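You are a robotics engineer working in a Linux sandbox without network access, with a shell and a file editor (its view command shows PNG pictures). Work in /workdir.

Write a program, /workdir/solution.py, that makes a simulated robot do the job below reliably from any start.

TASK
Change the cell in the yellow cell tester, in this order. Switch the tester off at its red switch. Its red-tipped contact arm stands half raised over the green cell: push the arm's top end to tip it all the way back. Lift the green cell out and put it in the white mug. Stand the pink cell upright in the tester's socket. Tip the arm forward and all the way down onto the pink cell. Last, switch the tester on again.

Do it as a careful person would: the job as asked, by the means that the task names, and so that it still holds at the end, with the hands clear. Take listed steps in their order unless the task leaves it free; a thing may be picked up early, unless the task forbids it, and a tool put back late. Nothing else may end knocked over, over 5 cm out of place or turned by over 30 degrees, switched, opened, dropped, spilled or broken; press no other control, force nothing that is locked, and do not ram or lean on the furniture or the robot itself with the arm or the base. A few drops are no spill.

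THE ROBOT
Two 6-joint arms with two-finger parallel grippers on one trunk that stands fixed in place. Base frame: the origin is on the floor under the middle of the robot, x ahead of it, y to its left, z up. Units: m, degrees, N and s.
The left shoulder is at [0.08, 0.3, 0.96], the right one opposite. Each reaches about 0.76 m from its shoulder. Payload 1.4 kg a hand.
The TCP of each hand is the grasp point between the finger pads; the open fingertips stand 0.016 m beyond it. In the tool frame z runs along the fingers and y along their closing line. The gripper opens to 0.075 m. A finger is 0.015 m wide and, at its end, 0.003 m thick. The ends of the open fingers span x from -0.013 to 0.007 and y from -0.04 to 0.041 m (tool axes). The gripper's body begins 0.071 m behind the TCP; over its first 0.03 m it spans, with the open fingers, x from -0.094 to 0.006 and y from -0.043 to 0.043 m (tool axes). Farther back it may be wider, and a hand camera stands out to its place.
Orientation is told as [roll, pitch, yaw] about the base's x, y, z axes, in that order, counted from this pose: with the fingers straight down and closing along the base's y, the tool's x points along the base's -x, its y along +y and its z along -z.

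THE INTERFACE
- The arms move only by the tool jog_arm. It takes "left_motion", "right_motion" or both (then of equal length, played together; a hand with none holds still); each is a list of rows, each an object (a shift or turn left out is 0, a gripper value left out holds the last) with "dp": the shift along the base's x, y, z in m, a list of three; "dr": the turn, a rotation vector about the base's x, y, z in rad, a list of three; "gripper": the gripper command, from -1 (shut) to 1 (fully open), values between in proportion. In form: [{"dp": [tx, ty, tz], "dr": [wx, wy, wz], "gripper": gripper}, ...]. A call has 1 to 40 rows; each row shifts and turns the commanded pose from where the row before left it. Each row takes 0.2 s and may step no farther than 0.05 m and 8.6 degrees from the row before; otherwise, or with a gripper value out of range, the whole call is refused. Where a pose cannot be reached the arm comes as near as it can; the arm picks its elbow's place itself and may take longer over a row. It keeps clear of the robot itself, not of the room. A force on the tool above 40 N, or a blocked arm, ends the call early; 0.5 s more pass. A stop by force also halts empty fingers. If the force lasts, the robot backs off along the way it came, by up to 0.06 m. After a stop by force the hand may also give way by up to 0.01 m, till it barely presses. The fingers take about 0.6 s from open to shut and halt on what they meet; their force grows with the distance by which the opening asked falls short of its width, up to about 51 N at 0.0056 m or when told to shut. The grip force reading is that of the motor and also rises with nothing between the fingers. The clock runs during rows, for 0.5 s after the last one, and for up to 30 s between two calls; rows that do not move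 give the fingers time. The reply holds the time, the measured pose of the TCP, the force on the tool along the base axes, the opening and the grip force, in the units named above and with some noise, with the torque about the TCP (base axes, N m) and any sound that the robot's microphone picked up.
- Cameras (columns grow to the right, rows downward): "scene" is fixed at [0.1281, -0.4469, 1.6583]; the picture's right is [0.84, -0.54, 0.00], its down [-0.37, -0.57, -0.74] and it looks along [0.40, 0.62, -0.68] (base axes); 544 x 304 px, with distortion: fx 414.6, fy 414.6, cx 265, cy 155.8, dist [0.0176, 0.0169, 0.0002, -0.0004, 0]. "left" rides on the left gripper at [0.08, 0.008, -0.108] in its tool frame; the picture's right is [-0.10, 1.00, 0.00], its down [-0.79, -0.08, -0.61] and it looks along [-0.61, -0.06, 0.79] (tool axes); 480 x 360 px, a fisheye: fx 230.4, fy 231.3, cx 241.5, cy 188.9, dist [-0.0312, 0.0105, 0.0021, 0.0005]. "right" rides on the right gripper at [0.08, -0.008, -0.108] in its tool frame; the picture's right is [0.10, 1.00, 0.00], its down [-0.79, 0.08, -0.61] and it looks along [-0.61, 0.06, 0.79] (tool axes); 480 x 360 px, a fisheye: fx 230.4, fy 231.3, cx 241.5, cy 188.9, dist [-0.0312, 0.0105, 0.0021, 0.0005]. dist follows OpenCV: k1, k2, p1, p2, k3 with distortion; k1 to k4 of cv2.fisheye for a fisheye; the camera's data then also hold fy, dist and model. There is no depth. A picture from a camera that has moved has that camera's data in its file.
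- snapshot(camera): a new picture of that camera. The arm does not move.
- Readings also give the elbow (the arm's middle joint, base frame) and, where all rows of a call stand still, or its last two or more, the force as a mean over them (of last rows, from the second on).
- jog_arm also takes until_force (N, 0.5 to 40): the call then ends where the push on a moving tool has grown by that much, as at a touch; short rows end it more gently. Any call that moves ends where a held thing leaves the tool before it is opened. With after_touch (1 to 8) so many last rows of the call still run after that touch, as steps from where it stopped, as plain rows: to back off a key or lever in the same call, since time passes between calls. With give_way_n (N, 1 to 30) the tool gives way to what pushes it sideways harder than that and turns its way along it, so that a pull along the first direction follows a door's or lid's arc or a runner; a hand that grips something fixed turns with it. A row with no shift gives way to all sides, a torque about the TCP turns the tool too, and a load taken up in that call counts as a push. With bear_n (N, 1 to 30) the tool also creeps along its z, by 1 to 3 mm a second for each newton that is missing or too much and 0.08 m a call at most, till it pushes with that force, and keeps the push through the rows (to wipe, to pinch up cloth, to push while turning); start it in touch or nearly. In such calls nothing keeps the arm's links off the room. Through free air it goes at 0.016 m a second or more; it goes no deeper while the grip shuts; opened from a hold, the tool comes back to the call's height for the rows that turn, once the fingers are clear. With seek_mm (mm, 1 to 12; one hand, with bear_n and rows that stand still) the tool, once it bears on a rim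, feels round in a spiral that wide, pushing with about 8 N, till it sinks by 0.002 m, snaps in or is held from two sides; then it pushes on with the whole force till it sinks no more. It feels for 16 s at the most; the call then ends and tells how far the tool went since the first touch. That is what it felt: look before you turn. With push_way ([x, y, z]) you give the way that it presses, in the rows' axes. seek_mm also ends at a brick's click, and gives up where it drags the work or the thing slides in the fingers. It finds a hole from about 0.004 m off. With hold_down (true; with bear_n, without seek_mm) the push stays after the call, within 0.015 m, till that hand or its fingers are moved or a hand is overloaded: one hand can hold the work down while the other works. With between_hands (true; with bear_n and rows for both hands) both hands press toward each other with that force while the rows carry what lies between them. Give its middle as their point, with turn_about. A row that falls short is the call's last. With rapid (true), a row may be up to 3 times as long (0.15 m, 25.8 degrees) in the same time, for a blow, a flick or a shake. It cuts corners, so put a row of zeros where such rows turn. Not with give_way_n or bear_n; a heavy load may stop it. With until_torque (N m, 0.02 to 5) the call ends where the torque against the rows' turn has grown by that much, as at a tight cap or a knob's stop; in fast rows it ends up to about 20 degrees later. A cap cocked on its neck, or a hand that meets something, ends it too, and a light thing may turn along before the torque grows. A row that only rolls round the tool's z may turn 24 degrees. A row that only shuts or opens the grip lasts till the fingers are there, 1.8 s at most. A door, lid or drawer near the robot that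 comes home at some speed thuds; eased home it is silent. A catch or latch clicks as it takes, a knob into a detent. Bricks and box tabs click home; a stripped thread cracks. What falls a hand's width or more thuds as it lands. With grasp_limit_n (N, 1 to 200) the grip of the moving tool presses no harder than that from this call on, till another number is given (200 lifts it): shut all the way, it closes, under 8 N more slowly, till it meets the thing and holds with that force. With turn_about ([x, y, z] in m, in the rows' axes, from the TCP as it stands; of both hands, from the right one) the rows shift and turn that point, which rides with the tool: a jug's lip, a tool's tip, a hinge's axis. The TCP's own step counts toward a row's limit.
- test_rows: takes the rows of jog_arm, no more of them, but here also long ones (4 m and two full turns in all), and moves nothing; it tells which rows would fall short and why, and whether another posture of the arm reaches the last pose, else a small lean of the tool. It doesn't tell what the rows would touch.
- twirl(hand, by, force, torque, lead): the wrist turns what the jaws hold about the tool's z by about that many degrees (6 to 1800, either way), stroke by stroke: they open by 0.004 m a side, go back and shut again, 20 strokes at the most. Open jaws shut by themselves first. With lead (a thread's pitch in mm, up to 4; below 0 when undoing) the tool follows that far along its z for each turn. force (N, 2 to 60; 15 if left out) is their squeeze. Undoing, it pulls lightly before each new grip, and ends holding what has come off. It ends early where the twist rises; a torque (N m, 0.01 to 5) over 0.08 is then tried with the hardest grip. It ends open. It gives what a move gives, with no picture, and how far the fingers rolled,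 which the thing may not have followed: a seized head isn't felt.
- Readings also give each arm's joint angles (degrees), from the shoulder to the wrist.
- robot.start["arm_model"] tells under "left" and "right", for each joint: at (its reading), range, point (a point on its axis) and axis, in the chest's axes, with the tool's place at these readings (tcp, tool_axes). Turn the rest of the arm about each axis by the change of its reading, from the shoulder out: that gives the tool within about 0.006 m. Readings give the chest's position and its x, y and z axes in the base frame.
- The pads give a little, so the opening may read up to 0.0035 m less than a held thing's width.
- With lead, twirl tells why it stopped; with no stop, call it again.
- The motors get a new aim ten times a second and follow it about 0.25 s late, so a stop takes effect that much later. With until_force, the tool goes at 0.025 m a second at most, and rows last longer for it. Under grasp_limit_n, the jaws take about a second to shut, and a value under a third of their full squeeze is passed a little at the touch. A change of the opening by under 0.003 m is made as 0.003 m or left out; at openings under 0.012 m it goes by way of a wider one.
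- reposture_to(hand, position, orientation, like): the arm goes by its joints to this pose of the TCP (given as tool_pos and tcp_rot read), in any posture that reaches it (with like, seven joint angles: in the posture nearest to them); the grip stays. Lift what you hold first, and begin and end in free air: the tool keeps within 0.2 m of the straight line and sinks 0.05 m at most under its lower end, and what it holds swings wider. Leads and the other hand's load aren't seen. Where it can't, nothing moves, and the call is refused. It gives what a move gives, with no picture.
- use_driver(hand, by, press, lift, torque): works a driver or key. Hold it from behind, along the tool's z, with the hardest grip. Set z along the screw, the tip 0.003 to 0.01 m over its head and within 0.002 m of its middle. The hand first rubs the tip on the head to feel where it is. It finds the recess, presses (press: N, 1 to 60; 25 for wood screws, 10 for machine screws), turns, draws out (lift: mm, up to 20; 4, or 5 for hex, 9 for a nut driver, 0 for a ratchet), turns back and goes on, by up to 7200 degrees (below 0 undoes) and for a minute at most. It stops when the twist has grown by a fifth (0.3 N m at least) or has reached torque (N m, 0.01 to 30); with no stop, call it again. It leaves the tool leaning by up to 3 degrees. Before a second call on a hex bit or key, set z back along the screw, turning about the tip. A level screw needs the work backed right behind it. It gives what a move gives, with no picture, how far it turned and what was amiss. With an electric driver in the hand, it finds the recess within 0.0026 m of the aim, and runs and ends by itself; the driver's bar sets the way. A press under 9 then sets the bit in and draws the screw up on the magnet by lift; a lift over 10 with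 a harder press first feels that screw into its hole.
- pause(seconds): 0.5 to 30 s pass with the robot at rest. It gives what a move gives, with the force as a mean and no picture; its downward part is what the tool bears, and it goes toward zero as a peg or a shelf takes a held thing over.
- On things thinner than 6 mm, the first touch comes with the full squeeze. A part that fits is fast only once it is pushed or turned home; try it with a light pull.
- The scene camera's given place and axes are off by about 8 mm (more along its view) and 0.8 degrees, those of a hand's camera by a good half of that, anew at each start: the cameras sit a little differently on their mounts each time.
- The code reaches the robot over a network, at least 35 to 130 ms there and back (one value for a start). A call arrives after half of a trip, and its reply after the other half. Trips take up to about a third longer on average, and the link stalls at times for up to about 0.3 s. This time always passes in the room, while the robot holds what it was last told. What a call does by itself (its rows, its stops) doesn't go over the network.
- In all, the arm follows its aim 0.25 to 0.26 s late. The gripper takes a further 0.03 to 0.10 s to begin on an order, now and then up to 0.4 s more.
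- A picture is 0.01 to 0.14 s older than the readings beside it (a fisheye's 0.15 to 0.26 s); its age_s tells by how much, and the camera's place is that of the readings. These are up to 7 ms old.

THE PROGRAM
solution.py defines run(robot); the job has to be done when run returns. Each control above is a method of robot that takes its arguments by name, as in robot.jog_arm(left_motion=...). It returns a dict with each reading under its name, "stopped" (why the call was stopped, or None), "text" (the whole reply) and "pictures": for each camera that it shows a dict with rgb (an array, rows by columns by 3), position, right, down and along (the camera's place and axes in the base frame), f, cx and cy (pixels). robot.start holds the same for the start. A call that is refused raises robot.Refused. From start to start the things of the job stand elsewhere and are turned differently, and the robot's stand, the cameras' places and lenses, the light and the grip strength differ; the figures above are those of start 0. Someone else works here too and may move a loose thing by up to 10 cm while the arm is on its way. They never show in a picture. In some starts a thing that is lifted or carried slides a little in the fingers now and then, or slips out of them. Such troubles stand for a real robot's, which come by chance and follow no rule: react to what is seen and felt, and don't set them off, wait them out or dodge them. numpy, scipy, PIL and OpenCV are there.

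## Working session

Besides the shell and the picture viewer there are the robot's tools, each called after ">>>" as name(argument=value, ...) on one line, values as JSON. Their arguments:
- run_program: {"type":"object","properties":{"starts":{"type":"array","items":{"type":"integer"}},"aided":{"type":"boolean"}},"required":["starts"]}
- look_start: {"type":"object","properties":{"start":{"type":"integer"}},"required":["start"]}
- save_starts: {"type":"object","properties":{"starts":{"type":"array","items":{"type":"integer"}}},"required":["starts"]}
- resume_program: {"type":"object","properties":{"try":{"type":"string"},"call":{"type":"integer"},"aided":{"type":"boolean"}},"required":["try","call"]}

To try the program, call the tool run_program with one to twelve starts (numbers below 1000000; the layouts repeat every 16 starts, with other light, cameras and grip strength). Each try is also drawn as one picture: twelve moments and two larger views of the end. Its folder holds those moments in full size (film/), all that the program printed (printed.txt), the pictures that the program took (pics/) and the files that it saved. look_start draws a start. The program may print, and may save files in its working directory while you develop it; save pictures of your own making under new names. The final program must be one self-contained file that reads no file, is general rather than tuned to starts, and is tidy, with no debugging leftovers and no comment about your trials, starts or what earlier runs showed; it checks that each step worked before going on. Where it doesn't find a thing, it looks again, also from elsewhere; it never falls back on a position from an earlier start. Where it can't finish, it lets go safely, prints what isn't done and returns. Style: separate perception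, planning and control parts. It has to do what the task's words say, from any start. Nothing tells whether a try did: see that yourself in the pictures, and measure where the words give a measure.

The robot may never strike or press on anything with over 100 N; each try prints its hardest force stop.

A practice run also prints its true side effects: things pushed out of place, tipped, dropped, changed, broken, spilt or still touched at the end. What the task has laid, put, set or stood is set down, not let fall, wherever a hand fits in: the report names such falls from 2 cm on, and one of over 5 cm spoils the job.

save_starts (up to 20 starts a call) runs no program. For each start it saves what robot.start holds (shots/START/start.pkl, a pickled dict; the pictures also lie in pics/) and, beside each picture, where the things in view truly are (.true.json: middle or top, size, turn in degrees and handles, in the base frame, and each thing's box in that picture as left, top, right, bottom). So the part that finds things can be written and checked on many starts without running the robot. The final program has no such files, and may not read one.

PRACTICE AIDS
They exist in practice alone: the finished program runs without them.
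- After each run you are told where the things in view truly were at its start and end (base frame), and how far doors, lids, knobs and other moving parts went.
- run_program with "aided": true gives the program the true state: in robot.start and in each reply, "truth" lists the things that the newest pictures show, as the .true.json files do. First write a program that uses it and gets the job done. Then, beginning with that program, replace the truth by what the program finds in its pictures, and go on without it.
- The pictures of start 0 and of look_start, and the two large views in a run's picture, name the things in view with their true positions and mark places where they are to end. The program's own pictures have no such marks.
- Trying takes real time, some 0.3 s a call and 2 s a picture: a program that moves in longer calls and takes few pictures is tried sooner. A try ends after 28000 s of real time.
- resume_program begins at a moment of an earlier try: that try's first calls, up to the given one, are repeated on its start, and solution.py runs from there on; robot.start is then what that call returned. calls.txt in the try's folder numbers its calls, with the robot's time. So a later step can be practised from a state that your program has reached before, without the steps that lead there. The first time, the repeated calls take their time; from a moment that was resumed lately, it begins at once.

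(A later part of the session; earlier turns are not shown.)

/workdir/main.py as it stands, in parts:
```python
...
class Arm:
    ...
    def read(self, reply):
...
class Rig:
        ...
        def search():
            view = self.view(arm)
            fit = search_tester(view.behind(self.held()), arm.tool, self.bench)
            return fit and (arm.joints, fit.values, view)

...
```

```bash
cd /workdir && sed -n 1075,1310p solution.py
```

```text
# Place, heading and pitch of the left hand in the base frame; those of the right are mirrored.
RAISING = [((0.39, 0.3, 0.98), 0, 5), ((0.42, 0.3, 1.06), 0, 30)]
LOOKOUTS = [((0.44, 0.25, 1.08), -20, 38), ((0.37, 0.3, 1.07), 10, 26),
            ((0.38, 0.14, 1.07), -10, 26), ((0.52, 0.3, 1.12), -30, 48)]


class Rig:
    """Both arms, and what their cameras have found on the bench."""

    def __init__(self, robot):
        self.robot = robot
        self.arms = [Arm(robot, "left"), Arm(robot, "right")]
        self.bench = Bench(things={"green": SEATED})
        self.lookouts = {}  # for each arm the joints of some high places; the first is its home
        self.handled = set()  # the cells that a hand has closed on, and which may have fallen
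        self.stowed = set()  # those that lie in the mug
        self.bare = []  # spots where a cell can be put down

    def other(self, arm):
        return self.arms[arm is self.arms[0]]

    def holder(self, colour):
        return next((arm for arm in self.arms if arm.holds == colour), None)

    def held(self):
        return [Part(carry(arm.tool @ arm.load, CELL)) for arm in self.arms if arm.holds]

    def snapshot(self, arm):
        return View(self.robot.snapshot(camera=arm.side)["pictures"][arm.side])

    def view(self, arm):
        """A new view as from where the arm is believed to be, with the hands masked."""
        view = self.snapshot(arm)
        view.pose = arm.tool @ arm.mount
        return view.behind([part for a in self.arms for part in hand_parts(a.tool, a.opening)])

    def look(self, arm, at_tester=False):
        """Take a view. Where it shows the tester, the arm's calibration is corrected by it."""
        view = self.view(arm)
        camera = view.pose[:2, 3]
        in_front = [Part(carry(foot, SOLIDS[name])) for name, foot in self.bench.things.items()
                    if np.linalg.norm(foot[:2, 3] - camera) < np.linalg.norm(camera) - 0.03]
        fit = track_tester(view.behind(self.held() + in_front), arm.tool, self.bench)
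        jump = np.inf
        if fit:
            jump = np.linalg.norm(pose_gap(fit.values, arm.tool)[:3])
            arm.linkage.calibrate(arm.joints, fit.values)
            view.pose = arm.tool @ arm.mount
        if jump > 0.03 and (fit or at_tester):
            raise Setback("the tester is not where it was")
        return view

    def from_lookouts(self, arm, search):
        """Try a search from one lookout after another till it finds something, then go home."""
        found = search()
        for joints in self.lookouts[arm][1:]:
            if not found:
                arm.follow([joints], FAST)
                found = search()
        if not self.is_home(arm):
            arm.follow(self.lookouts[arm][:1], FAST)
        return found

    def set_up(self):
        """Raise the hands, and find where their cameras truly sit."""
        for arm, mirror in zip(self.arms, (1, -1)):
            views = [View(self.robot.start["pictures"][arm.side])]
            arm.mount = told = inverse(arm.tool) @ views[0].pose

            def mounted():
                views.append(self.snapshot(arm))
                arm.mount, sure = fit_mount(views, told)
                return sure

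            path = [arm.joints_for(frame((x, mirror * y, z), aim(mirror * heading, pitch)))
                    for (x, y, z), heading, pitch in RAISING + LOOKOUTS]
            self.lookouts[arm] = path[len(RAISING):]
            arm.follow(path[:len(RAISING) + 1], FAST)
            if not self.from_lookouts(arm, mounted):
                raise Setback(f"the {arm.side} camera does not see its fingers")

    def find_tester(self, arm):
        """Look round for the tester; gives the joints, true tool pose and view that show it."""
        def search():
            view = self.view(arm)
            fit = search_tester(view.behind(self.held()), arm.tool, self.bench)
            return fit and (arm.joints, fit.values, view)

        found = self.from_lookouts(arm, search)
        if not found:
            raise Setback(f"the {arm.side} camera does not find the tester")
        return found

    def survey(self):
        """From the hands' homes, find the tester and then the things that stand round it."""
        for arm in self.arms:
            if not arm.holds:
                arm.grip(0)  # shut fingers hide less
        joints, tools, views = zip(*[self.find_tester(arm) for arm in self.arms])
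        readings = [arm.linkage.reading(j) for arm, j in zip(self.arms, joints)]
        read, true = ((a - b)[:3, 3] * [1, 1, 0] for a, b in (readings, tools))
        for arm, j, tool, view in zip(self.arms, joints, tools, views):
            arm.linkage.base = frame(rotation=turn_onto(read, true))
            arm.linkage.calibrate(j, tool)
            view.pose = tool @ arm.mount
        self.measure("contact", views)
        self.bare = bare_spots(views)
        missing = {name for name in SOLIDS if name not in self.stowed and not self.holder(name)}

        def all_found(views):
            for name in sorted(missing):
                fit = find_thing([v.behind(self.held()) for v in views], name, name in self.handled)
                if fit:
                    self.bench.things[name] = fit.values
                    if fit.share > 0.8 and fit.agreeing > 17:  # else it is worth another look
                        missing.remove(name)
            return missing <= {"blue"}

        found = all_found(views)
        for arm in self.arms if "pink" in missing else self.arms[::-1]:
            found = found or self.from_lookouts(arm, lambda: all_found([self.look(arm)]))

    def place_of(self, name):
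        if name not in self.bench.things:
            raise Setback(f"the {called(name)} is not found")
        return self.bench.things[name]

    def arm_for(self, name):
        spot = self.place_of(name)[:3, 3]
        return min(self.arms, key=lambda arm: abs(arm.linkage.heading_to(spot)))

    def refind(self, name, view):
        """See from close by that a thing is still at its place, and note that more exactly."""
        foot = self.bench.things.pop(name)
        if not is_seated(foot):
            find = find_lying if is_lying(foot) else find_upright
            fit = find(view.behind(self.held()), name, foot)
            foot = fit and fit.values
        elif socket_holds(view, name) is False:
            foot = None
        if foot is None:
            raise Setback(f"the {called(name)} is not where it was")
        self.bench.things[name] = foot

    def measure(self, name, views):
        """The angle of the tester's lever or contact arm, or None if the views do not show it."""
        angle = find_angle(views, HINGES[name])
        if angle is not None:
            setattr(self.bench, name, angle)
        return angle

    def obstacles(self, arm=None, but=()):
        """What is in a hand's way; with no arm given, the other hand is left out."""
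        hands = [] if arm is None else [carry(self.other(arm).tool, self.other(arm).cloud())]
        return Obstacles(self.bench, hands, but)

    def rate_from_above(self, colour):
        """A function that rates how well an arm can come straight down to a cell on the bench."""
        obstacles = self.obstacles(but=[colour, "bench"])
        clouds = {arm: hand_cloud(GRASP_OPENING, arm.mount) for arm in self.arms}

        def rating(arm, tool):
            if carry(tool, clouds[arm])[:, 2].min() < 0:
                return 0
            return rate(arm.linkage, [tool, shifted(tool, HOVER * Z)], clouds[arm], obstacles)

        return rating

    def travel(self, arm, goal):
        end = arm.joints_for(goal, arm.linkage.rest)
        arm.follow(plan_route(arm.linkage, arm.joints, end, arm.cloud(), self.obstacles(arm)), FAST)

    def park(self, arm):
        if not self.is_home(arm):
            self.travel(arm, arm.linkage.tool(self.lookouts[arm][0]))

    def is_home(self, arm):
        return np.abs(arm.joints - self.lookouts[arm][0]).max() < 0.06

    def retreat(self):
        """Take both hands out of the work and home, wherever they have been left."""
        for arm in self.lookouts:
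            if not self.is_home(arm):
                if arm.holds is None and 0.004 < arm.opening < 0.03:
                    arm.grip(arm.opening + 0.006)
                arm.rise()
                self.park(arm)

    def align(self, arm, goal_in, tolerance, point=np.zeros(3)):
        """Look and correct in turns, till a view shows the hand at the goal that it gives."""
        for _ in range(4):
            goal = goal_in(self.look(arm))
            gap = pose_gap(goal @ frame(point), arm.tool @ frame(point))
            if np.abs(gap / tolerance).max() < 1:
                break
            arm.settle(goal, 0.7 * tolerance, point)
        return goal

    def look_from(self, arm, options):
        """Go to the best of some (cost, tool pose) pairs, and look."""
        obstacles, cloud = self.obstacles(arm), arm.cloud()
        goal = best_of(options, lambda tool: rate(arm.linkage, [tool], cloud, obstacles, 0.03))
        self.travel(arm, goal)
        return self.look(arm)

    def watch(self, arm, target, reach=0.26):
        """Look at a part of the tester from the arm's own side."""
        return self.look_from(arm, [
            (cost + extra * 4, lookout(target, rotation, arm.mount, reach + extra))
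            for extra in (0, 0.04, 0.08)
            for cost, rotation in stances(1.5 * arm.linkage.heading_to(target), 45)])

    def look_down(self, arm, target, reach):
        """Look at a target as steeply as can be, which is with the camera turned to the side."""
        return self.look_from(arm, [
            (cost, lookout(target, rotation, arm.mount, reach, 0.75 * -np.sign(rotation[2, 1])))
            for roll in (90, -90)
            for cost, rotation in stances(arm.linkage.heading_to(target), 38, 20, roll=roll)])

    def choose(self, target, pitch, opening, poses_for, but, straight=0.0, swing=30, roll=0,
               arms=None):
        """The arm and the tool axes that suit a move best; the other arm is sent home.

        straight tells how far the heading should be the tester's own rather than the arm's."""
        obstacles = self.obstacles(but=but)
        clouds = {arm: arm.cloud(opening) for arm in self.arms}
        options = [(cost, (arm, rotation)) for arm in arms or self.arms for cost, rotation in
                   stances(arm.linkage.heading_to(target) * (1 - straight), pitch, swing,
                           abs(arm.linkage.heading_to(target)) / 150, roll)]
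        arm, rotation = best_of(options, lambda option: rate(
            option[0].linkage, poses_for(*option), clouds[option[0]], obstacles))
        self.park(self.other(arm))
        return arm, rotation

# ------------------------------------------------------------------------------------- the job
```

```bash
cd /workdir && sed -n 1310,1740p solution.py
```

```text
# ------------------------------------------------------------------------------------- the job

GRASP_DEPTH = {"green": 0.011, "pink": 0.019}  # as deep as the mug and the socket allow
SLID = 0.006  # a cell that has slid down in the fingers by more is better taken anew
SOCKET_CLEAR = SOCKET_TOP + 0.025
LEVELLING = turn(-Y * np.radians(10))  # a hand high over the mug has to be held more level
TRIES = 5


def push(rig, name, upward, radius, pitch, force, roll=0):
    """Push the lever or the contact arm to one end with the shut fingertips; gives the arm."""
    part = HINGES[name]

    def plan(rotation):
        return stroke(part, getattr(rig.bench, name), upward, radius, rotation, name == "lever")

    def poses_for(_, rotation):
        poses = plan(rotation)[0]
        return [withdrawn(poses[0], STANDOFF), poses[0], poses[-1]]

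    arm, rotation = rig.choose(part.pivot, pitch, 0, poses_for, [name],
                               straight=0.5, swing=10, roll=roll)
    arm.grip(0)
    rig.travel(arm, poses_for(arm, rotation)[0])
    view = rig.look(arm, at_tester=True)
    if name == "contact":
        expected = rig.bench.contact
        rig.measure(name, [view])
        if abs(rig.bench.contact - expected) > 20:
            raise Setback("the contact arm does not stand as it seemed to")
    (ready, *poses), way = plan(rotation)
    arm.slide([ready])
    rig.align(arm, lambda _: ready, within(2.5, 2.5, 4))
    arm.slide(poses, CREEP, free=False)
    arm.press(shifted(poses[-1], way * MM), way, force)
    setattr(rig.bench, name, part.high if upward else part.low)
    off = shifted(arm.tool, -0.006 * way)
    arm.slide([off, withdrawn(off, RETREAT)])
    return arm


def views_of(rig, arm, target):
    """Ever more views of a part of the tester, starting with the hands where they are."""
    other = rig.other(arm)
    yield [rig.look(arm), rig.look(other)]
    rig.park(arm)
    views = [rig.watch(other, target)]
    yield views
    rig.park(other)
    yield views + [rig.watch(arm, target)]


def check_contact(rig, arm, low, high):
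    for views in views_of(rig, arm, CONTACT.pivot):
        angle = rig.measure("contact", views)
        if angle is not None and low <= angle <= high:
            return
    raise Setback("the contact arm has not gone far enough")


def check_display(rig, arm, lit):
    for views in views_of(rig, arm, LEVER.pivot):
        rig.measure("lever", views)
        if {display_is_lit(view) for view in views} - {None} == {lit}:
            return
    raise Setback(f"the display is not {'lit' if lit else 'dark'}")


def measure_load(arm, views):
    """See how the cell sits in the hand."""
    load = fit_held(views, arm.holds, arm.tool, arm.load)
    if load is None:
        raise Setback(f"the {arm.holds} cell is not seen in the hand")
    arm.load = load


def close_on(rig, arm, colour, grasp, lift):
    """Shut the fingers, which stand at grasp, on a cell and lift it."""
    rig.handled.add(colour)
    arm.grip(0, force=FIRM)
    arm.holds, arm.load = colour, inverse(grasp) @ rig.bench.things.pop(colour)
    arm.check_hold()
    lifted = shifted(arm.tool, lift * Z)
    arm.slide([lifted], CREEP)
    arm.settle(lifted, within(8, 5, 5))


def touch_down(arm, goal, across, force):
    """Lower the hand onto a goal, having made sure of its place just above it."""
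    above = shifted(goal, 0.015 * Z)
    arm.slide([above])
    arm.settle(above, within(across, 5, 2))
    arm.slide([goal], CREEP, free=False)
    arm.press(goal, -Z, force)


def let_go_at(rig, arm, goal):
    """Lower the hand to the goal at which its cell rests on the bench, and leave the cell there."""
    touch_down(arm, shifted(goal, -0.003 * Z), 5, 2)
    rig.bench.things[arm.holds] = goal @ arm.load
    arm.release(GRASP_OPENING)
    arm.slide([shifted(arm.tool, HOVER * Z)])


def take_standing(rig, arm, colour, rotation, lift):
    """Grasp a standing cell by its top, lift it and see that it is held well."""
    def grasp():
        return over_standing(rig.place_of(colour), GRASP_DEPTH[colour], rotation)

    def grasp_in(view):
        rig.refind(colour, view)
        return grasp()

    arm.grip(GRASP_OPENING)
    rig.travel(arm, withdrawn(grasp(), STANDOFF))
    seated = is_seated(rig.place_of(colour))
    arm.slide([grasp_in(rig.look(arm, at_tester=seated))])
    close_on(rig, arm, colour, rig.align(arm, grasp_in, within(1.5, 2, 2)), lift)
    measure_load(arm, [rig.look(arm)])
    if not seated and CELL_LENGTH - inverse(arm.load)[2, 3] < GRASP_DEPTH[colour] - SLID:
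        below = (arm.tool @ arm.load)[:3, 3] * [1, 1, 0]
        let_go_at(rig, arm, resting(arm.load, arm.tool[:3, :3], below))
        raise Setback(f"the {colour} cell has slid in the fingers")


def take_lying(rig, colour, arms, grasps):
    """Lift a lying cell with the best of some (cost, grasp for a foot) pairs; gives the arm."""
    foot, rating = rig.place_of(colour), rig.rate_from_above(colour)
    arm, grasp_for = best_of([(cost, (arm, grasp)) for arm in arms for cost, grasp in grasps],
                             lambda option: rating(option[0], option[1](foot)))
    rig.park(rig.other(arm))
    arm.grip(GRASP_OPENING)
    rig.travel(arm, shifted(grasp_for(foot), HOVER * Z))
    rig.refind(colour, rig.look(arm))
    grasp = grasp_for(rig.place_of(colour))
    touch_down(arm, shifted(grasp, -0.003 * Z), 3, 2)
    close_on(rig, arm, colour, grasp, HOVER)
    return arm


def put_down(rig, arm, rate_foot=lambda foot: 2):
    """Set the held cell down, standing or lying as it is held, on the best of the bare spots."""
    rating, upright = rig.rate_from_above(arm.holds), not is_lying(arm.tool @ arm.load)
    options = [(np.linalg.norm(spot - arm.tool[:3, 3]) + abs(heading) / 500,
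                resting(arm.load, headed(arm.tool[:3, :3], heading), spot, upright))
               for spot in rig.bare for heading in range(-120, 121, 10)]

    def rate_both(tool):
        value = rating(arm, tool)
        return value and min(value, rate_foot(tool @ arm.load))

    goal = best_of(options, rate_both)
    rig.travel(arm, shifted(goal, HOVER * Z))
    rig.look(arm)
    let_go_at(rig, arm, goal)


def lift_fallen(rig, colour, arms):
    """Take a fallen cell by its middle, lay it where an arm gets at its top, and take that."""
    def by_middle(end, pitch):
        return lambda foot: over_lying(foot @ end, CELL_LENGTH / 2, pitch)

    def by_top(foot):
        return over_lying(foot, GRASP_DEPTH[colour], -30)

    arm = take_lying(rig, colour, rig.arms, [
        (pitch / 50, by_middle(end, pitch))
        for pitch in (10, 20, 30, 40) for end in (np.eye(4), END_FOR_END)])
    arm.load = polarised(rig.look(arm), colour, arm.tool, arm.load)
    rating = rig.rate_from_above(colour)
    put_down(rig, arm, lambda foot: max(rating(taker, by_top(foot)) for taker in arms))
    return take_lying(rig, colour, arms, [(0, by_top)])


def get_hold_of(rig, colour, arms, lift_standing):
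    """The arm that holds a cell by its top; it is picked up first, if need be."""
    arm = rig.holder(colour)
    if arm and is_lying(arm.tool @ arm.load):
        put_down(rig, arm)
    if not rig.holder(colour):
        if not is_lying(rig.place_of(colour)):
            return lift_standing(rig)
        arm = lift_fallen(rig, colour, arms)
    measure_load(arm, [rig.look(arm)])
    return arm


def lift_green(rig):
    arm, foot = rig.arm_for("mug"), rig.place_of("green")

    def poses_for(_, rotation):
        grasp = over_standing(foot, GRASP_DEPTH["green"], rotation)
        return [withdrawn(grasp, STANDOFF), grasp, shifted(grasp, 0.045 * Z)]

    _, rotation = rig.choose(foot[:3, 3], 50, GRASP_OPENING, poses_for, ["green"], arms=[arm])
    take_standing(rig, arm, "green", rotation, 0.045)
    return arm


def put_in_mug(rig, arm):
    opening = 2 * CELL_RADIUS + 0.0035
    cloud, mug = arm.cloud(opening), rig.place_of("mug")

    def lowest(rotation):
        return lowest_in_mug(rig.place_of("mug"), rotation, arm.cloud(opening))

    def above(rotation, gap):
        rotation = rotation @ LEVELLING
        cell = carry(arm.load, CELL) @ rotation.T
        return frame((rig.place_of("mug")[:3, 3] - cell.mean(0)) * [1, 1, 0]
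                     + Z * (MUG_HEIGHT + gap - cell[:, 2].min()), rotation)

    def above_in(view):
        measure_load(arm, [view])
        rig.refind("mug", view)
        return above(rotation, 0.012)

    obstacles = rig.obstacles(arm, but=["mug"])
    options = [(cost + 80 * carry(lowest_in_mug(mug, r, cloud) @ arm.load, CELL)[:, 2].min(), r)
               for cost, r in stances(arm.linkage.heading_to(mug[:3, 3]), 40, 20)]
    rotation = best_of(options, lambda r: rate(arm.linkage, [lowest(r), above(r, 0.025)], cloud,
                                               obstacles, 0.006))
    rig.travel(arm, shifted(above(rotation, 0.025), STAGING))
    arm.slide([above_in(rig.look(arm))])
    rig.align(arm, above_in, within(3, 6, 3))
    goal = lowest(rotation)
    touch_down(arm, goal, 1.2, 2)
    arm.release(opening)
    arm.slide([shifted(arm.tool, 0.02 * Z), frame(goal[:3, 3] + 0.06 * Z, rotation @ LEVELLING)])


def lift_pink(rig):
    foot = rig.place_of("pink")

    def poses_for(arm, rotation):
        grasp = over_standing(foot, GRASP_DEPTH["pink"], rotation)
        heading = arm.linkage.heading_to(SEATED[:3, 3])
        seated = over_standing(SEATED, GRASP_DEPTH["pink"], headed(rotation, heading))
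        return [withdrawn(grasp, STANDOFF), grasp, seated, shifted(seated, 0.05 * Z)]

    arm, rotation = rig.choose(foot[:3, 3], 55, GRASP_OPENING, poses_for, ["pink", "collar"],
                               swing=60)
    take_standing(rig, arm, "pink", rotation, 0.03)
    return arm


def foot_height(arm):
    return (arm.tool @ arm.load)[2, 3]


def enter_socket(rig, arm, held_at):
    """Centre the cell over the socket under both cameras and lower it; tells if it went in."""
    def hover_in(view):
        measure_load(arm, [view, rig.look(rig.other(arm))])
        return held_at(SOCKET_TOP + 0.005)

    arm.slide([shifted(hover_in(rig.look(arm, at_tester=True)), 0.004 * Z)], CREEP)
    rig.align(arm, hover_in, within(0.8, 2.5, 2), arm.load[:3, 3])
    arm.slide([held_at(SOCKET_FLOOR)], CREEP, free=False)
    if foot_height(arm) < SOCKET_TOP - 0.007:
        return True
    arm.slide([held_at(SOCKET_TOP + 0.015)], CREEP, free=False)
    return False


def axes_at_socket(rig, arm):
    """The tool axes with which the arm best brings its cell into the socket."""
    obstacles, cloud = rig.obstacles(arm, but=["collar", "case"]), arm.cloud(GRASP_OPENING)
    heading = arm.linkage.heading_to(SEATED[:3, 3])

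    def rating(rotation):
        poses = [resting(arm.load, rotation, height * Z) for height in (SOCKET_FLOOR, SOCKET_CLEAR)]
        return rate(arm.linkage, poses, cloud, obstacles)

    try:
        return best_of([(abs(h) / 15, aim(heading + h, 55)) for h in range(-30, 31, 10)], rating)
    except Setback:
        put_down(rig, arm)  # it has slid too far in the fingers, and has to be taken anew
        raise


def seat_pink(rig, arm):
    rotation = axes_at_socket(rig, arm)

    def held_at(height):
        return resting(arm.load, rotation, height * Z)

    rig.travel(arm, shifted(held_at(SOCKET_CLEAR), STAGING))
    rig.look(arm, at_tester=True)
    arm.slide([held_at(SOCKET_CLEAR)])
    rig.watch(rig.other(arm), SOCKET_TOP * Z, 0.28)
    if not any(enter_socket(rig, arm, held_at) for _ in range(3)):
        raise Setback("the pink cell does not go into the socket")
    arm.press(held_at(SOCKET_FLOOR - 0.001), -Z, 3)
    rig.look(arm)
    if foot_height(arm) > SOCKET_FLOOR + 0.008:
        raise Setback("the pink cell does not reach the socket's floor")
    arm.release(GRASP_OPENING)
    rig.bench.things["pink"] = SEATED
    arm.slide([withdrawn(arm.tool, RETREAT)])
    rig.refind("pink", rig.look(arm))


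def draw_contact_forward(rig):
    """Pinch the contact arm lightly near its end and lead it forward along its arc."""
    def arc(rotation):
        return [frame(CONTACT.point(angle, 0.056) - 0.005 * rotation[:, 2], rotation)
                for angle in np.linspace(rig.bench.contact, 42, 8)]

    def poses_for(_, rotation):
        poses = arc(rotation)
        return [withdrawn(poses[0], STANDOFF), poses[0], poses[-1]]

    opening = 0.036
    arm, rotation = rig.choose(CONTACT.pivot, 70, opening, poses_for, ["contact"],
                               straight=1, swing=0)
    poses = arc(rotation)
    arm.grip(opening)
    rig.travel(arm, withdrawn(poses[0], STANDOFF))
    rig.look(arm, at_tester=True)
    arm.slide(poses[:1])
    rig.align(arm, lambda _: poses[0], within(2, 3, 3))
    arm.grip(0, force=LIGHT)
    arm.slide(poses[1:], CREEP, free=False)
    arm.slide([arm.tool], free=False)
    arm.grip(opening)
    reach = carry(arm.tool, 0.005 * Z) - CONTACT.pivot
    rig.bench.contact = np.degrees(np.arctan2(reach[2], -reach[0]))
    arm.slide([withdrawn(arm.tool, RETREAT)])
    check_contact(rig, arm, CONTACT_DOWN, 65)


def switch_off(rig):
    rig.bench.lever = LEVER_ON
    arm = push(rig, "lever", upward=False, radius=0.018, pitch=45, force=8)
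    check_display(rig, arm, lit=False)


def tip_contact_back(rig):
    arm = push(rig, "contact", upward=True, radius=0.056, pitch=75, force=3)
    check_contact(rig, arm, CONTACT_BACK - 3, CONTACT_BACK)


def move_green(rig):
    arm = rig.arm_for("mug")
    if rig.holder("green") or "green" in rig.bench.things:
        put_in_mug(rig, get_hold_of(rig, "green", [arm], lift_green))
    mug = rig.place_of("mug")
    rig.park(rig.other(arm))
    if not mug_holds(rig.look_down(arm, carry(mug, 0.03 * Z), 0.21), mug, "greenish"):
        raise Setback("the green cell is not seen in the mug")
    rig.stowed.add("green")


def move_pink(rig):
    if rig.holder("pink") or not is_seated(rig.place_of("pink")):
        seat_pink(rig, get_hold_of(rig, "pink", rig.arms, lift_pink))


def lower_contact(rig):
    if rig.bench.contact > 65:
        draw_contact_forward(rig)
    arm = push(rig, "contact", upward=False, radius=0.05, pitch=65, force=4)
    check_contact(rig, arm, CONTACT_DOWN, CONTACT_DOWN + 2.5)


def switch_on(rig):
    rig.bench.lever = LEVER_OFF
    arm = push(rig, "lever", upward=True, radius=0.018, pitch=55, force=8, roll=-90)
    check_display(rig, arm, lit=True)


def check_result(rig):
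    """With the hands clear, see that the work still holds."""
    arm = rig.arms[0]
    rig.refind("pink", rig.look(arm))
    check_contact(rig, arm, CONTACT_DOWN, CONTACT_DOWN + 4)
    check_display(rig, arm, lit=True)


STEPS = [("switch the tester off", switch_off),
         ("tip the contact arm back", tip_contact_back),
         ("put the green cell in the mug", move_green),
         ("stand the pink cell in the socket", move_pink),
         ("lower the contact arm onto the pink cell", lower_contact),
         ("switch the tester on", switch_on),
         ("make sure that it all holds", check_result)]


def attempt(rig, step):
    """Look over the bench, do a step and take the hands away; after a setback, start it afresh."""
    for tries_left in reversed(range(TRIES)):
        try:
            rig.retreat()
            rig.survey()
            step(rig)
            for arm in rig.arms:
                rig.park(arm)
            return
        except Setback:
            if not tries_left:
                raise


def wind_up(rig):
    """Set down what a hand still holds, and take the hands away."""
    def empty_hands(rig):
        for arm in rig.arms:
            if arm.holds:
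                put_down(rig, arm)

    with suppress(Setback, rig.robot.Refused):
        if any(arm.holds for arm in rig.arms):
            attempt(rig, empty_hands)
    with suppress(Setback, rig.robot.Refused):
        rig.retreat()


def run(robot):
    rig, to_do = Rig(robot), list(STEPS)
    try:
        rig.set_up()
        while to_do:
            attempt(rig, to_do[0][1])
            to_do.pop(0)
    except (Setback, robot.Refused) as reason:
        wind_up(rig)
        print(f"Stopped, as {reason}. Not done: " + "; ".join(name for name, _ in to_do))
```

```bash
cd /workdir && python3 - <<'E'
import ast,re
src=open('solution.py').read()
t=ast.parse(src)
names=set()
for n in ast.walk(t):
    if isinstance(n,(ast.FunctionDef,ast.ClassDef)): names.add(n.name)
for n in t.body:
    if isinstance(n,ast.Assign):
        for tg in n.targets:
            for m in ast.walk(tg):
                if isinstance(m,ast.Name): names.add(m.id)
    if isinstance(n,(ast.Import,ast.ImportFrom)):
        for a in n.names: names.add(a.asname or a.name)
for nm in sorted(names):
    if len(re.findall(r'\b'+re.escape(nm)+r'\b',src))<2: print('unused',nm)
print([l for l in src.splitlines() if re.search(r'open\(|truth|pickle|print\(|trial|start [0-9]',l)])
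E
md5sum solution.py main.py; cp solution.py dev/final_029.py
```

```text
['        print(f"Stopped, as {reason}. Not done: " + "; ".join(name for name, _ in to_do))']
a36452c84e11a5e4e00488a86298abfd  solution.py
a36452c84e11a5e4e00488a86298abfd  main.py
```

>>> run_program(starts=[75067,76068,77069,78070,79071,80072,81073,82074,83075,84076,85077,86078])

```text
start 75067: the program ran to its end; ended at 297 s after 149 calls; force stops 0; side effects: none; picture: runs/029_start75067/film.png
truly, at the start (base frame, m): cell tester power switch middle [0.556, 0.011, 0.914], turned to 44.0 degrees (shut 0.0, open 44.0); cell tester contact arm middle [0.644, -0.03, 1.004], turned to 44.9 degrees (shut 0.0, open 100.0); lithium cell middle [0.63, -0.03, 0.943], turned 0.0 degrees; blank mug middle [0.615, -0.178, 0.907], turned 0.0 degrees; lithium cell middle [0.55, 0.223, 0.893], turned -79.0 degrees; cell tester socket top [0.63, -0.03, 0.91], turned -90.0 degrees; memory stick middle [0.556, -0.249, 0.864], turned -80.0 degrees; memory stick middle [0.537, -0.185, 0.864], turned -74.0 degrees; lithium cell middle [0.55, 0.16, 0.893], turned 0.0 degrees; unprogrammed circuit board middle [0.56, 0.48, 0.866], turned -83.0 degrees; brass nozzle middle [0.54, -0.5, 0.869], turned 0.0 degrees; cell charger power switch middle [0.687, 0.244, 0.905], turned to -0.0 degrees (shut 0.0, open 44.0); programming jig start button middle [0.679, 0.41, 0.9], slid to -0.0 (shut 0.0, open 0.004); pasted circuit board middle [0.56, 0.58, 0.866], turned -90.0 degrees; ball bearing middle [0.54, -0.6, 0.865], turned 0.0 degrees; cell tester middle [0.607, -0.03, 0.918], turned -90.0 degrees
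truly, at the end (base frame, m): cell tester power switch middle [0.556, 0.011, 0.914], turned to 44.0 degrees (shut 0.0, open 44.0); cell tester contact arm middle [0.635, -0.03, 0.982], turned to 0.3 degrees (shut 0.0, open 100.0); lithium cell middle [0.611, -0.16, 0.897], turned 8.0 degrees; blank mug middle [0.615, -0.178, 0.907], turned 0.0 degrees; lithium cell middle [0.63, -0.029, 0.943], turned -99.0 degrees; cell tester socket top [0.631, -0.03, 0.91], turned -90.0 degrees; lithium cell middle [0.55, 0.16, 0.893], turned 0.0 degrees; memory stick middle [0.556, -0.249, 0.864], turned -80.0 degrees; memory stick middle [0.537, -0.185, 0.864], turned -74.0 degrees; cell charger power switch middle [0.687, 0.244, 0.905], turned to -0.0 degrees (shut 0.0, open 44.0); file dock start button middle [0.674, -0.284, 0.9], slid to -0.0 (shut 0.0, open 0.004); unprogrammed circuit board middle [0.56, 0.48, 0.866], turned -83.0 degrees; programming jig start button middle [0.679, 0.41, 0.9], slid to -0.0 (shut 0.0, open 0.004); cell tester middle [0.608, -0.03, 0.918], turned -90.0 degrees; brass nozzle middle [0.54, -0.5, 0.869], turned 0.0 degrees; cell charger middle [0.757, 0.2, 0.918], turned -90.0 degrees
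truly, parts that move: cell tester power switch turns from 0 (shut) to 44 (open) degrees: 44 at the start, -0 to 44 on the way, 44 at the end; cell tester contact arm turns from 0 (shut) to 100 (open) degrees: 44.9 at the start, 0.1 to 100 on the way, 0.3 at the end; cell charger power switch turns from 0 (shut) to 44 (open) degrees: -0 at the start, -0 to -0 on the way, -0 at the end; programming jig start button slides from 0 (shut) to 4 (open) mm: -0 at the start, -0 to -0 on the way, -0 at the end; cell charger left contact arm turns from 0 (shut) to 100 (open) degrees: 100 at the start, 100 to 100 on the way, 100 at the end; file dock start button slides from 0 (shut) to 4 (open) mm: -0 at the start, -0 to -0 on the way, -0 at the end; electronics bench second drawer slides from 0 (shut) to 340 (open) mm: 0 at the start, 0 to 0 on the way, 0 at the end; cell charger right contact arm turns from 0 (shut) to 100 (open) degrees: 100 at the start, 100 to 100 on the way, 100 at the end

start 76068: the program ran to its end; ended at 312 s after 155 calls; force stops 0; side effects: none; picture: runs/029_start76068/film.png
truly, at the start (base frame, m): cell tester power switch middle [0.556, 0.011, 0.914], turned to 44.0 degrees (shut 0.0, open 44.0); cell tester contact arm middle [0.644, -0.03, 1.004], turned to 44.9 degrees (shut 0.0, open 100.0); lithium cell middle [0.63, -0.03, 0.943], turned 0.0 degrees; blank mug middle [0.615, -0.178, 0.907], turned 0.0 degrees; lithium cell middle [0.512, 0.211, 0.893], turned 141.0 degrees; cell tester socket top [0.63, -0.03, 0.91], turned -90.0 degrees; memory stick middle [0.556, -0.249, 0.864], turned -80.0 degrees; memory stick middle [0.537, -0.185, 0.864], turned -74.0 degrees; lithium cell middle [0.55,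 0.16, 0.893], turned 0.0 degrees; brass nozzle middle [0.54, -0.5, 0.869], turned 0.0 degrees; unprogrammed circuit board middle [0.56, 0.48, 0.866], turned -83.0 degrees; cell charger power switch middle [0.687, 0.244, 0.905], turned to -0.0 degrees (shut 0.0, open 44.0); programming jig start button middle [0.679, 0.41, 0.9], slid to -0.0 (shut 0.0, open 0.004); pasted circuit board middle [0.56, 0.58, 0.866], turned -90.0 degrees; ball bearing middle [0.54, -0.6, 0.865], turned 0.0 degrees; cell tester middle [0.607, -0.03, 0.918], turned -90.0 degrees
truly, at the end (base frame, m): cell tester power switch middle [0.556, 0.011, 0.914], turned to 44.0 degrees (shut 0.0, open 44.0); cell tester contact arm middle [0.635, -0.03, 0.982], turned to 0.3 degrees (shut 0.0, open 100.0); blank mug middle [0.615, -0.178, 0.907], turned 0.0 degrees; lithium cell middle [0.631, -0.031, 0.943], turned 122.0 degrees; cell tester socket top [0.63, -0.03, 0.91], turned -90.0 degrees; lithium cell middle [0.55, 0.16, 0.893], turned 0.0 degrees; memory stick middle [0.537, -0.185, 0.864], turned -74.0 degrees; memory stick middle [0.556, -0.249, 0.864], turned -80.0 degrees; cell charger power switch middle [0.687, 0.244, 0.905], turned to -0.0 degrees (shut 0.0, open 44.0); file dock start button middle [0.674, -0.284, 0.9], slid to -0.0 (shut 0.0, open 0.004); unprogrammed circuit board middle [0.56, 0.48, 0.866], turned -83.0 degrees; programming jig start button middle [0.679, 0.41, 0.9], slid to -0.0 (shut 0.0, open 0.004); cell tester middle [0.607, -0.03, 0.918], turned -90.0 degrees; brass nozzle middle [0.54, -0.5, 0.869], turned 0.0 degrees; cell charger middle [0.757, 0.2, 0.918], turned -90.0 degrees; cell charger left contact arm middle [0.828, 0.245, 1.014], turned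 to 100.0 degrees (shut 0.0, open 100.0)
truly, parts that move: cell tester power switch turns from 0 (shut) to 44 (open) degrees: 44 at the start, -0 to 44 on the way, 44 at the end; cell tester contact arm turns from 0 (shut) to 100 (open) degrees: 44.9 at the start, 0.3 to 100 on the way, 0.3 at the end; cell charger power switch turns from 0 (shut) to 44 (open) degrees: -0 at the start, -0 to -0 on the way, -0 at the end; programming jig start button slides from 0 (shut) to 4 (open) mm: -0 at the start, -0 to -0 on the way, -0 at the end; cell charger left contact arm turns from 0 (shut) to 100 (open) degrees: 100 at the start, 100 to 100 on the way, 100 at the end; file dock start button slides from 0 (shut) to 4 (open) mm: -0 at the start, -0 to -0 on the way, -0 at the end; electronics bench second drawer slides from 0 (shut) to 340 (open) mm: 0 at the start, 0 to 0 on the way, 0 at the end; cell charger right contact arm turns from 0 (shut) to 100 (open) degrees: 100 at the start, 100 to 100 on the way, 100 at the end

start 77069: the program ran to its end; ended at 278 s after 140 calls; force stops 0; side effects: none; picture: runs/029_start77069/film.png
truly, at the start (base frame, m): cell tester power switch middle [0.556, 0.011, 0.914], turned to 44.0 degrees (shut 0.0, open 44.0); cell tester contact arm middle [0.644, -0.03, 1.004], turned to 44.9 degrees (shut 0.0, open 100.0); lithium cell middle [0.63, -0.03, 0.943], turned 0.0 degrees; blank mug middle [0.615, -0.178, 0.907], turned 0.0 degrees; lithium cell middle [0.571, 0.25, 0.893], turned -165.0 degrees; cell tester socket top [0.63, -0.03, 0.91], turned -90.0 degrees; memory stick middle [0.556, -0.249, 0.864], turned -80.0 degrees; memory stick middle [0.537, -0.185, 0.864], turned -74.0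 degrees; lithium cell middle [0.55, 0.16, 0.893], turned 0.0 degrees; unprogrammed circuit board middle [0.56, 0.48, 0.866], turned -83.0 degrees; brass nozzle middle [0.54, -0.5, 0.869], turned 0.0 degrees; cell charger power switch middle [0.687, 0.244, 0.905], turned to -0.0 degrees (shut 0.0, open 44.0); programming jig start button middle [0.679, 0.41, 0.9], slid to -0.0 (shut 0.0, open 0.004); pasted circuit board middle [0.56, 0.58, 0.866], turned -90.0 degrees; ball bearing middle [0.54, -0.6, 0.865], turned 0.0 degrees; cell tester middle [0.607, -0.03, 0.918], turned -90.0 degrees
truly, at the end (base frame, m): cell tester power switch middle [0.557, 0.011, 0.914], turned to 44.0 degrees (shut 0.0, open 44.0); cell tester contact arm middle [0.636, -0.03, 0.982], turned to 0.3 degrees (shut 0.0, open 100.0); lithium cell middle [0.624, -0.157, 0.896], turned -5.0 degrees; blank mug middle [0.614, -0.178, 0.907], turned 0.0 degrees; lithium cell middle [0.633, -0.03, 0.943], turned 171.0 degrees; cell tester socket top [0.631, -0.03, 0.91], turned -90.0 degrees; lithium cell middle [0.55, 0.16, 0.893], turned 0.0 degrees; memory stick middle [0.556, -0.249, 0.864], turned -80.0 degrees; memory stick middle [0.537, -0.185, 0.864], turned -74.0 degrees; file dock start button middle [0.674, -0.284, 0.9], slid to -0.0 (shut 0.0, open 0.004); cell charger power switch middle [0.687, 0.244, 0.905], turned to -0.0 degrees (shut 0.0, open 44.0); unprogrammed circuit board middle [0.56, 0.48, 0.866], turned -83.0 degrees; programming jig start button middle [0.679, 0.41, 0.9], slid to -0.0 (shut 0.0, open 0.004); brass nozzle middle [0.54, -0.5, 0.869], turned 0.0 degrees; cell tester middle [0.608, -0.03, 0.918], turned -90.0 degrees; cell charger middle [0.757, 0.2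, 0.918], turned -90.0 degrees
truly, parts that move: cell tester power switch turns from 0 (shut) to 44 (open) degrees: 44 at the start, -0 to 44 on the way, 44 at the end; cell tester contact arm turns from 0 (shut) to 100 (open) degrees: 44.9 at the start, 0.1 to 100 on the way, 0.3 at the end; cell charger power switch turns from 0 (shut) to 44 (open) degrees: -0 at the start, -0 to -0 on the way, -0 at the end; programming jig start button slides from 0 (shut) to 4 (open) mm: -0 at the start, -0 to -0 on the way, -0 at the end; cell charger left contact arm turns from 0 (shut) to 100 (open) degrees: 100 at the start, 100 to 100 on the way, 100 at the end; file dock start button slides from 0 (shut) to 4 (open) mm: -0 at the start, -0 to -0 on the way, -0 at the end; electronics bench second drawer slides from 0 (shut) to 340 (open) mm: 0 at the start, 0 to 0 on the way, 0 at the end; cell charger right contact arm turns from 0 (shut) to 100 (open) degrees: 100 at the start, 100 to 100 on the way, 100 at the end

start 78070: the program ran to its end; ended at 274 s after 143 calls; force stops 0; side effects: none; picture: runs/029_start78070/film.png
truly, at the start (base frame, m): cell tester power switch middle [0.556, 0.011, 0.914], turned to 44.0 degrees (shut 0.0, open 44.0); cell tester contact arm middle [0.644, -0.03, 1.004], turned to 44.9 degrees (shut 0.0, open 100.0); lithium cell middle [0.63, -0.03, 0.943], turned 0.0 degrees; blank mug middle [0.615, -0.178, 0.907], turned 0.0 degrees; lithium cell middle [0.488, 0.051, 0.893], turned 90.0 degrees; cell tester socket top [0.63, -0.03, 0.91], turned -90.0 degrees; memory stick middle [0.556, -0.249, 0.864], turned -80.0 degrees; memory stick middle [0.537, -0.185, 0.864], turned -74.0 degrees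; lithium cell middle [0.55, 0.16, 0.893], turned 0.0 degrees; unprogrammed circuit board middle [0.56, 0.48, 0.866], turned -83.0 degrees; brass nozzle middle [0.54, -0.5, 0.869], turned 0.0 degrees; cell charger power switch middle [0.687, 0.244, 0.905], turned to -0.0 degrees (shut 0.0, open 44.0); programming jig start button middle [0.679, 0.41, 0.9], slid to -0.0 (shut 0.0, open 0.004); pasted circuit board middle [0.56, 0.58, 0.866], turned -90.0 degrees; ball bearing middle [0.54, -0.6, 0.865], turned 0.0 degrees; cell tester middle [0.607, -0.03, 0.918], turned -90.0 degrees
truly, at the end (base frame, m): cell tester power switch middle [0.557, 0.011, 0.914], turned to 44.0 degrees (shut 0.0, open 44.0); cell tester contact arm middle [0.635, -0.03, 0.982], turned to 0.3 degrees (shut 0.0, open 100.0); lithium cell middle [0.612, -0.16, 0.897], turned -1.0 degrees; blank mug middle [0.615, -0.178, 0.907], turned 0.0 degrees; lithium cell middle [0.632, -0.029, 0.943], turned 77.0 degrees; cell tester socket top [0.631, -0.03, 0.91], turned -90.0 degrees; lithium cell middle [0.55, 0.16, 0.893], turned 0.0 degrees; memory stick middle [0.537, -0.185, 0.864], turned -74.0 degrees; memory stick middle [0.556, -0.249, 0.864], turned -80.0 degrees; file dock start button middle [0.674, -0.284, 0.9], slid to -0.0 (shut 0.0, open 0.004); cell charger power switch middle [0.687, 0.244, 0.905], turned to -0.0 degrees (shut 0.0, open 44.0); unprogrammed circuit board middle [0.56, 0.48, 0.866], turned -83.0 degrees; programming jig start button middle [0.679, 0.41, 0.9], slid to -0.0 (shut 0.0, open 0.004); cell tester middle [0.608, -0.03, 0.918], turned -90.0 degrees; brass nozzle middle [0.54, -0.5, 0.869], turned 0.0 degrees; cell charger middle [0.757, 0.2, 0.918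], turned -90.0 degrees
truly, parts that move: cell tester power switch turns from 0 (shut) to 44 (open) degrees: 44 at the start, 0 to 44 on the way, 44 at the end; cell tester contact arm turns from 0 (shut) to 100 (open) degrees: 44.9 at the start, 0.1 to 100 on the way, 0.3 at the end; cell charger power switch turns from 0 (shut) to 44 (open) degrees: -0 at the start, -0 to -0 on the way, -0 at the end; programming jig start button slides from 0 (shut) to 4 (open) mm: -0 at the start, -0 to -0 on the way, -0 at the end; cell charger left contact arm turns from 0 (shut) to 100 (open) degrees: 100 at the start, 100 to 100 on the way, 100 at the end; file dock start button slides from 0 (shut) to 4 (open) mm: -0 at the start, -0 to -0 on the way, -0 at the end; electronics bench second drawer slides from 0 (shut) to 340 (open) mm: 0 at the start, 0 to 0 on the way, 0 at the end; cell charger right contact arm turns from 0 (shut) to 100 (open) degrees: 100 at the start, 100 to 100 on the way, 100 at the end

start 79071: the program ran to its end; ended at 296 s after 140 calls; force stops 0; side effects: none; picture: runs/029_start79071/film.png
truly, at the start (base frame, m): cell tester power switch middle [0.556, 0.061, 0.914], turned to 44.0 degrees (shut 0.0, open 44.0); cell tester contact arm middle [0.644, 0.02, 1.004], turned to 44.9 degrees (shut 0.0, open 100.0); lithium cell middle [0.63, 0.02, 0.943], turned 0.0 degrees; blank mug middle [0.615, -0.128, 0.907], turned 0.0 degrees; lithium cell middle [0.517, 0.17, 0.893], turned 123.0 degrees; cell tester socket top [0.63, 0.02, 0.91], turned -90.0 degrees; lithium cell middle [0.55, 0.21, 0.893], turned 0.0 degrees; memory stick middle [0.556, -0.199, 0.864], turned -80.0 degrees; memory stick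 middle [0.537, -0.135, 0.864], turned -74.0 degrees; unprogrammed circuit board middle [0.56, 0.53, 0.866], turned -83.0 degrees; cell charger power switch middle [0.687, 0.294, 0.905], turned to -0.0 degrees (shut 0.0, open 44.0); ball bearing middle [0.54, -0.55, 0.865], turned 0.0 degrees; programming jig start button middle [0.679, 0.46, 0.9], slid to -0.0 (shut 0.0, open 0.004); cell tester middle [0.607, 0.02, 0.918], turned -90.0 degrees; electronics bench second drawer middle [0.642, 0.07, 0.746], slid to 0.0 (shut 0.0, open 0.34); pasted circuit board middle [0.56, 0.63, 0.866], turned -90.0 degrees
truly, at the end (base frame, m): cell tester power switch middle [0.557, 0.062, 0.914], turned to 44.0 degrees (shut 0.0, open 44.0); cell tester contact arm middle [0.635, 0.02, 0.982], turned to 0.3 degrees (shut 0.0, open 100.0); lithium cell middle [0.623, -0.108, 0.896], turned 26.0 degrees; blank mug middle [0.614, -0.128, 0.907], turned 0.0 degrees; lithium cell middle [0.632, 0.02, 0.943], turned 113.0 degrees; cell tester socket top [0.631, 0.02, 0.91], turned -90.0 degrees; lithium cell middle [0.55, 0.21, 0.893], turned 0.0 degrees; memory stick middle [0.556, -0.199, 0.864], turned -80.0 degrees; memory stick middle [0.537, -0.135, 0.864], turned -74.0 degrees; file dock start button middle [0.674, -0.234, 0.9], slid to -0.0 (shut 0.0, open 0.004); cell charger power switch middle [0.687, 0.294, 0.905], turned to -0.0 degrees (shut 0.0, open 44.0); brass nozzle middle [0.54, -0.45, 0.869], turned 0.0 degrees; cell tester middle [0.608, 0.02, 0.918], turned -90.0 degrees; programming jig start button middle [0.679, 0.46, 0.9], slid to -0.0 (shut 0.0, open 0.004); unprogrammed circuit board middle [0.56, 0.53, 0.866], turned -83.0 degrees; cell charger middle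 [0.757, 0.25, 0.918], turned -90.0 degrees
truly, parts that move: cell tester power switch turns from 0 (shut) to 44 (open) degrees: 44 at the start, 0 to 44 on the way, 44 at the end; cell tester contact arm turns from 0 (shut) to 100 (open) degrees: 44.9 at the start, 0.1 to 100 on the way, 0.3 at the end; cell charger power switch turns from 0 (shut) to 44 (open) degrees: -0 at the start, -0 to -0 on the way, -0 at the end; programming jig start button slides from 0 (shut) to 4 (open) mm: -0 at the start, -0 to -0 on the way, -0 at the end; electronics bench second drawer slides from 0 (shut) to 340 (open) mm: 0 at the start, 0 to 0 on the way, 0 at the end; electronics bench third drawer slides from 0 (shut) to 340 (open) mm: 0 at the start, 0 to 0 on the way, 0 at the end; coil winder bobbin turns from 0 (shut) to 360 (open) degrees: -0 at the start, -0 to -0 on the way, -0 at the end; file dock start button slides from 0 (shut) to 4 (open) mm: -0 at the start, -0 to -0 on the way, -0 at the end

start 80072: the program ran to its end; ended at 339 s after 187 calls; force stops 0; side effects: none; picture: runs/029_start80072/film.png
truly, at the start (base frame, m): cell tester power switch middle [0.556, 0.011, 0.914], turned to 44.0 degrees (shut 0.0, open 44.0); cell tester contact arm middle [0.644, -0.03, 1.004], turned to 44.9 degrees (shut 0.0, open 100.0); lithium cell middle [0.63, -0.03, 0.943], turned 0.0 degrees; blank mug middle [0.615, -0.178, 0.907], turned 0.0 degrees; lithium cell middle [0.598, 0.106, 0.893], turned 123.0 degrees; cell tester socket top [0.63, -0.03, 0.91], turned -90.0 degrees; memory stick middle [0.556, -0.249, 0.864], turned -80.0 degrees; memory stick middle [0.537, -0.185, 0.864], turned -74.0 degrees; lithium cell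 middle [0.55, 0.16, 0.893], turned 0.0 degrees; brass nozzle middle [0.54, -0.5, 0.869], turned 0.0 degrees; unprogrammed circuit board middle [0.56, 0.48, 0.866], turned -83.0 degrees; file dock start button middle [0.674, -0.284, 0.9], slid to -0.0 (shut 0.0, open 0.004); cell charger power switch middle [0.687, 0.244, 0.905], turned to -0.0 degrees (shut 0.0, open 44.0); programming jig start button middle [0.679, 0.41, 0.9], slid to -0.0 (shut 0.0, open 0.004); pasted circuit board middle [0.56, 0.58, 0.866], turned -90.0 degrees; ball bearing middle [0.54, -0.6, 0.865], turned 0.0 degrees
truly, at the end (base frame, m): cell tester power switch middle [0.557, 0.012, 0.914], turned to 44.0 degrees (shut 0.0, open 44.0); cell tester contact arm middle [0.636, -0.03, 0.982], turned to 0.3 degrees (shut 0.0, open 100.0); lithium cell middle [0.625, -0.158, 0.896], turned -4.0 degrees; blank mug middle [0.615, -0.178, 0.907], turned 0.0 degrees; lithium cell middle [0.63, -0.03, 0.943], turned 105.0 degrees; cell tester socket top [0.631, -0.03, 0.91], turned -91.0 degrees; lithium cell middle [0.55, 0.16, 0.893], turned 0.0 degrees; memory stick middle [0.556, -0.249, 0.864], turned -80.0 degrees; memory stick middle [0.537, -0.185, 0.864], turned -74.0 degrees; file dock start button middle [0.674, -0.284, 0.9], slid to -0.0 (shut 0.0, open 0.004); cell charger power switch middle [0.687, 0.244, 0.905], turned to -0.0 degrees (shut 0.0, open 44.0); unprogrammed circuit board middle [0.56, 0.48, 0.866], turned -83.0 degrees; programming jig start button middle [0.679, 0.41, 0.9], slid to -0.0 (shut 0.0, open 0.004); brass nozzle middle [0.54, -0.5, 0.869], turned 0.0 degrees; cell tester middle [0.608, -0.03, 0.918], turned -91.0 degrees; cell charger middle [0.757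, 0.2, 0.918], turned -90.0 degrees
truly, parts that move: cell tester power switch turns from 0 (shut) to 44 (open) degrees: 44 at the start, 0 to 44 on the way, 44 at the end; cell tester contact arm turns from 0 (shut) to 100 (open) degrees: 44.9 at the start, 0.1 to 100 on the way, 0.3 at the end; file dock start button slides from 0 (shut) to 4 (open) mm: -0 at the start, -0 to -0 on the way, -0 at the end; cell charger power switch turns from 0 (shut) to 44 (open) degrees: -0 at the start, -0 to -0 on the way, -0 at the end; programming jig start button slides from 0 (shut) to 4 (open) mm: -0 at the start, -0 to -0 on the way, -0 at the end; electronics bench second drawer slides from 0 (shut) to 340 (open) mm: 0 at the start, 0 to 0 on the way, 0 at the end; cell charger right contact arm turns from 0 (shut) to 100 (open) degrees: 100 at the start, 100 to 100 on the way, 100 at the end; cell charger left contact arm turns from 0 (shut) to 100 (open) degrees: 100 at the start, 100 to 100 on the way, 100 at the end

start 81073: the program ran to its end; ended at 277 s after 147 calls; force stops 0; side effects: none; picture: runs/029_start81073/film.png
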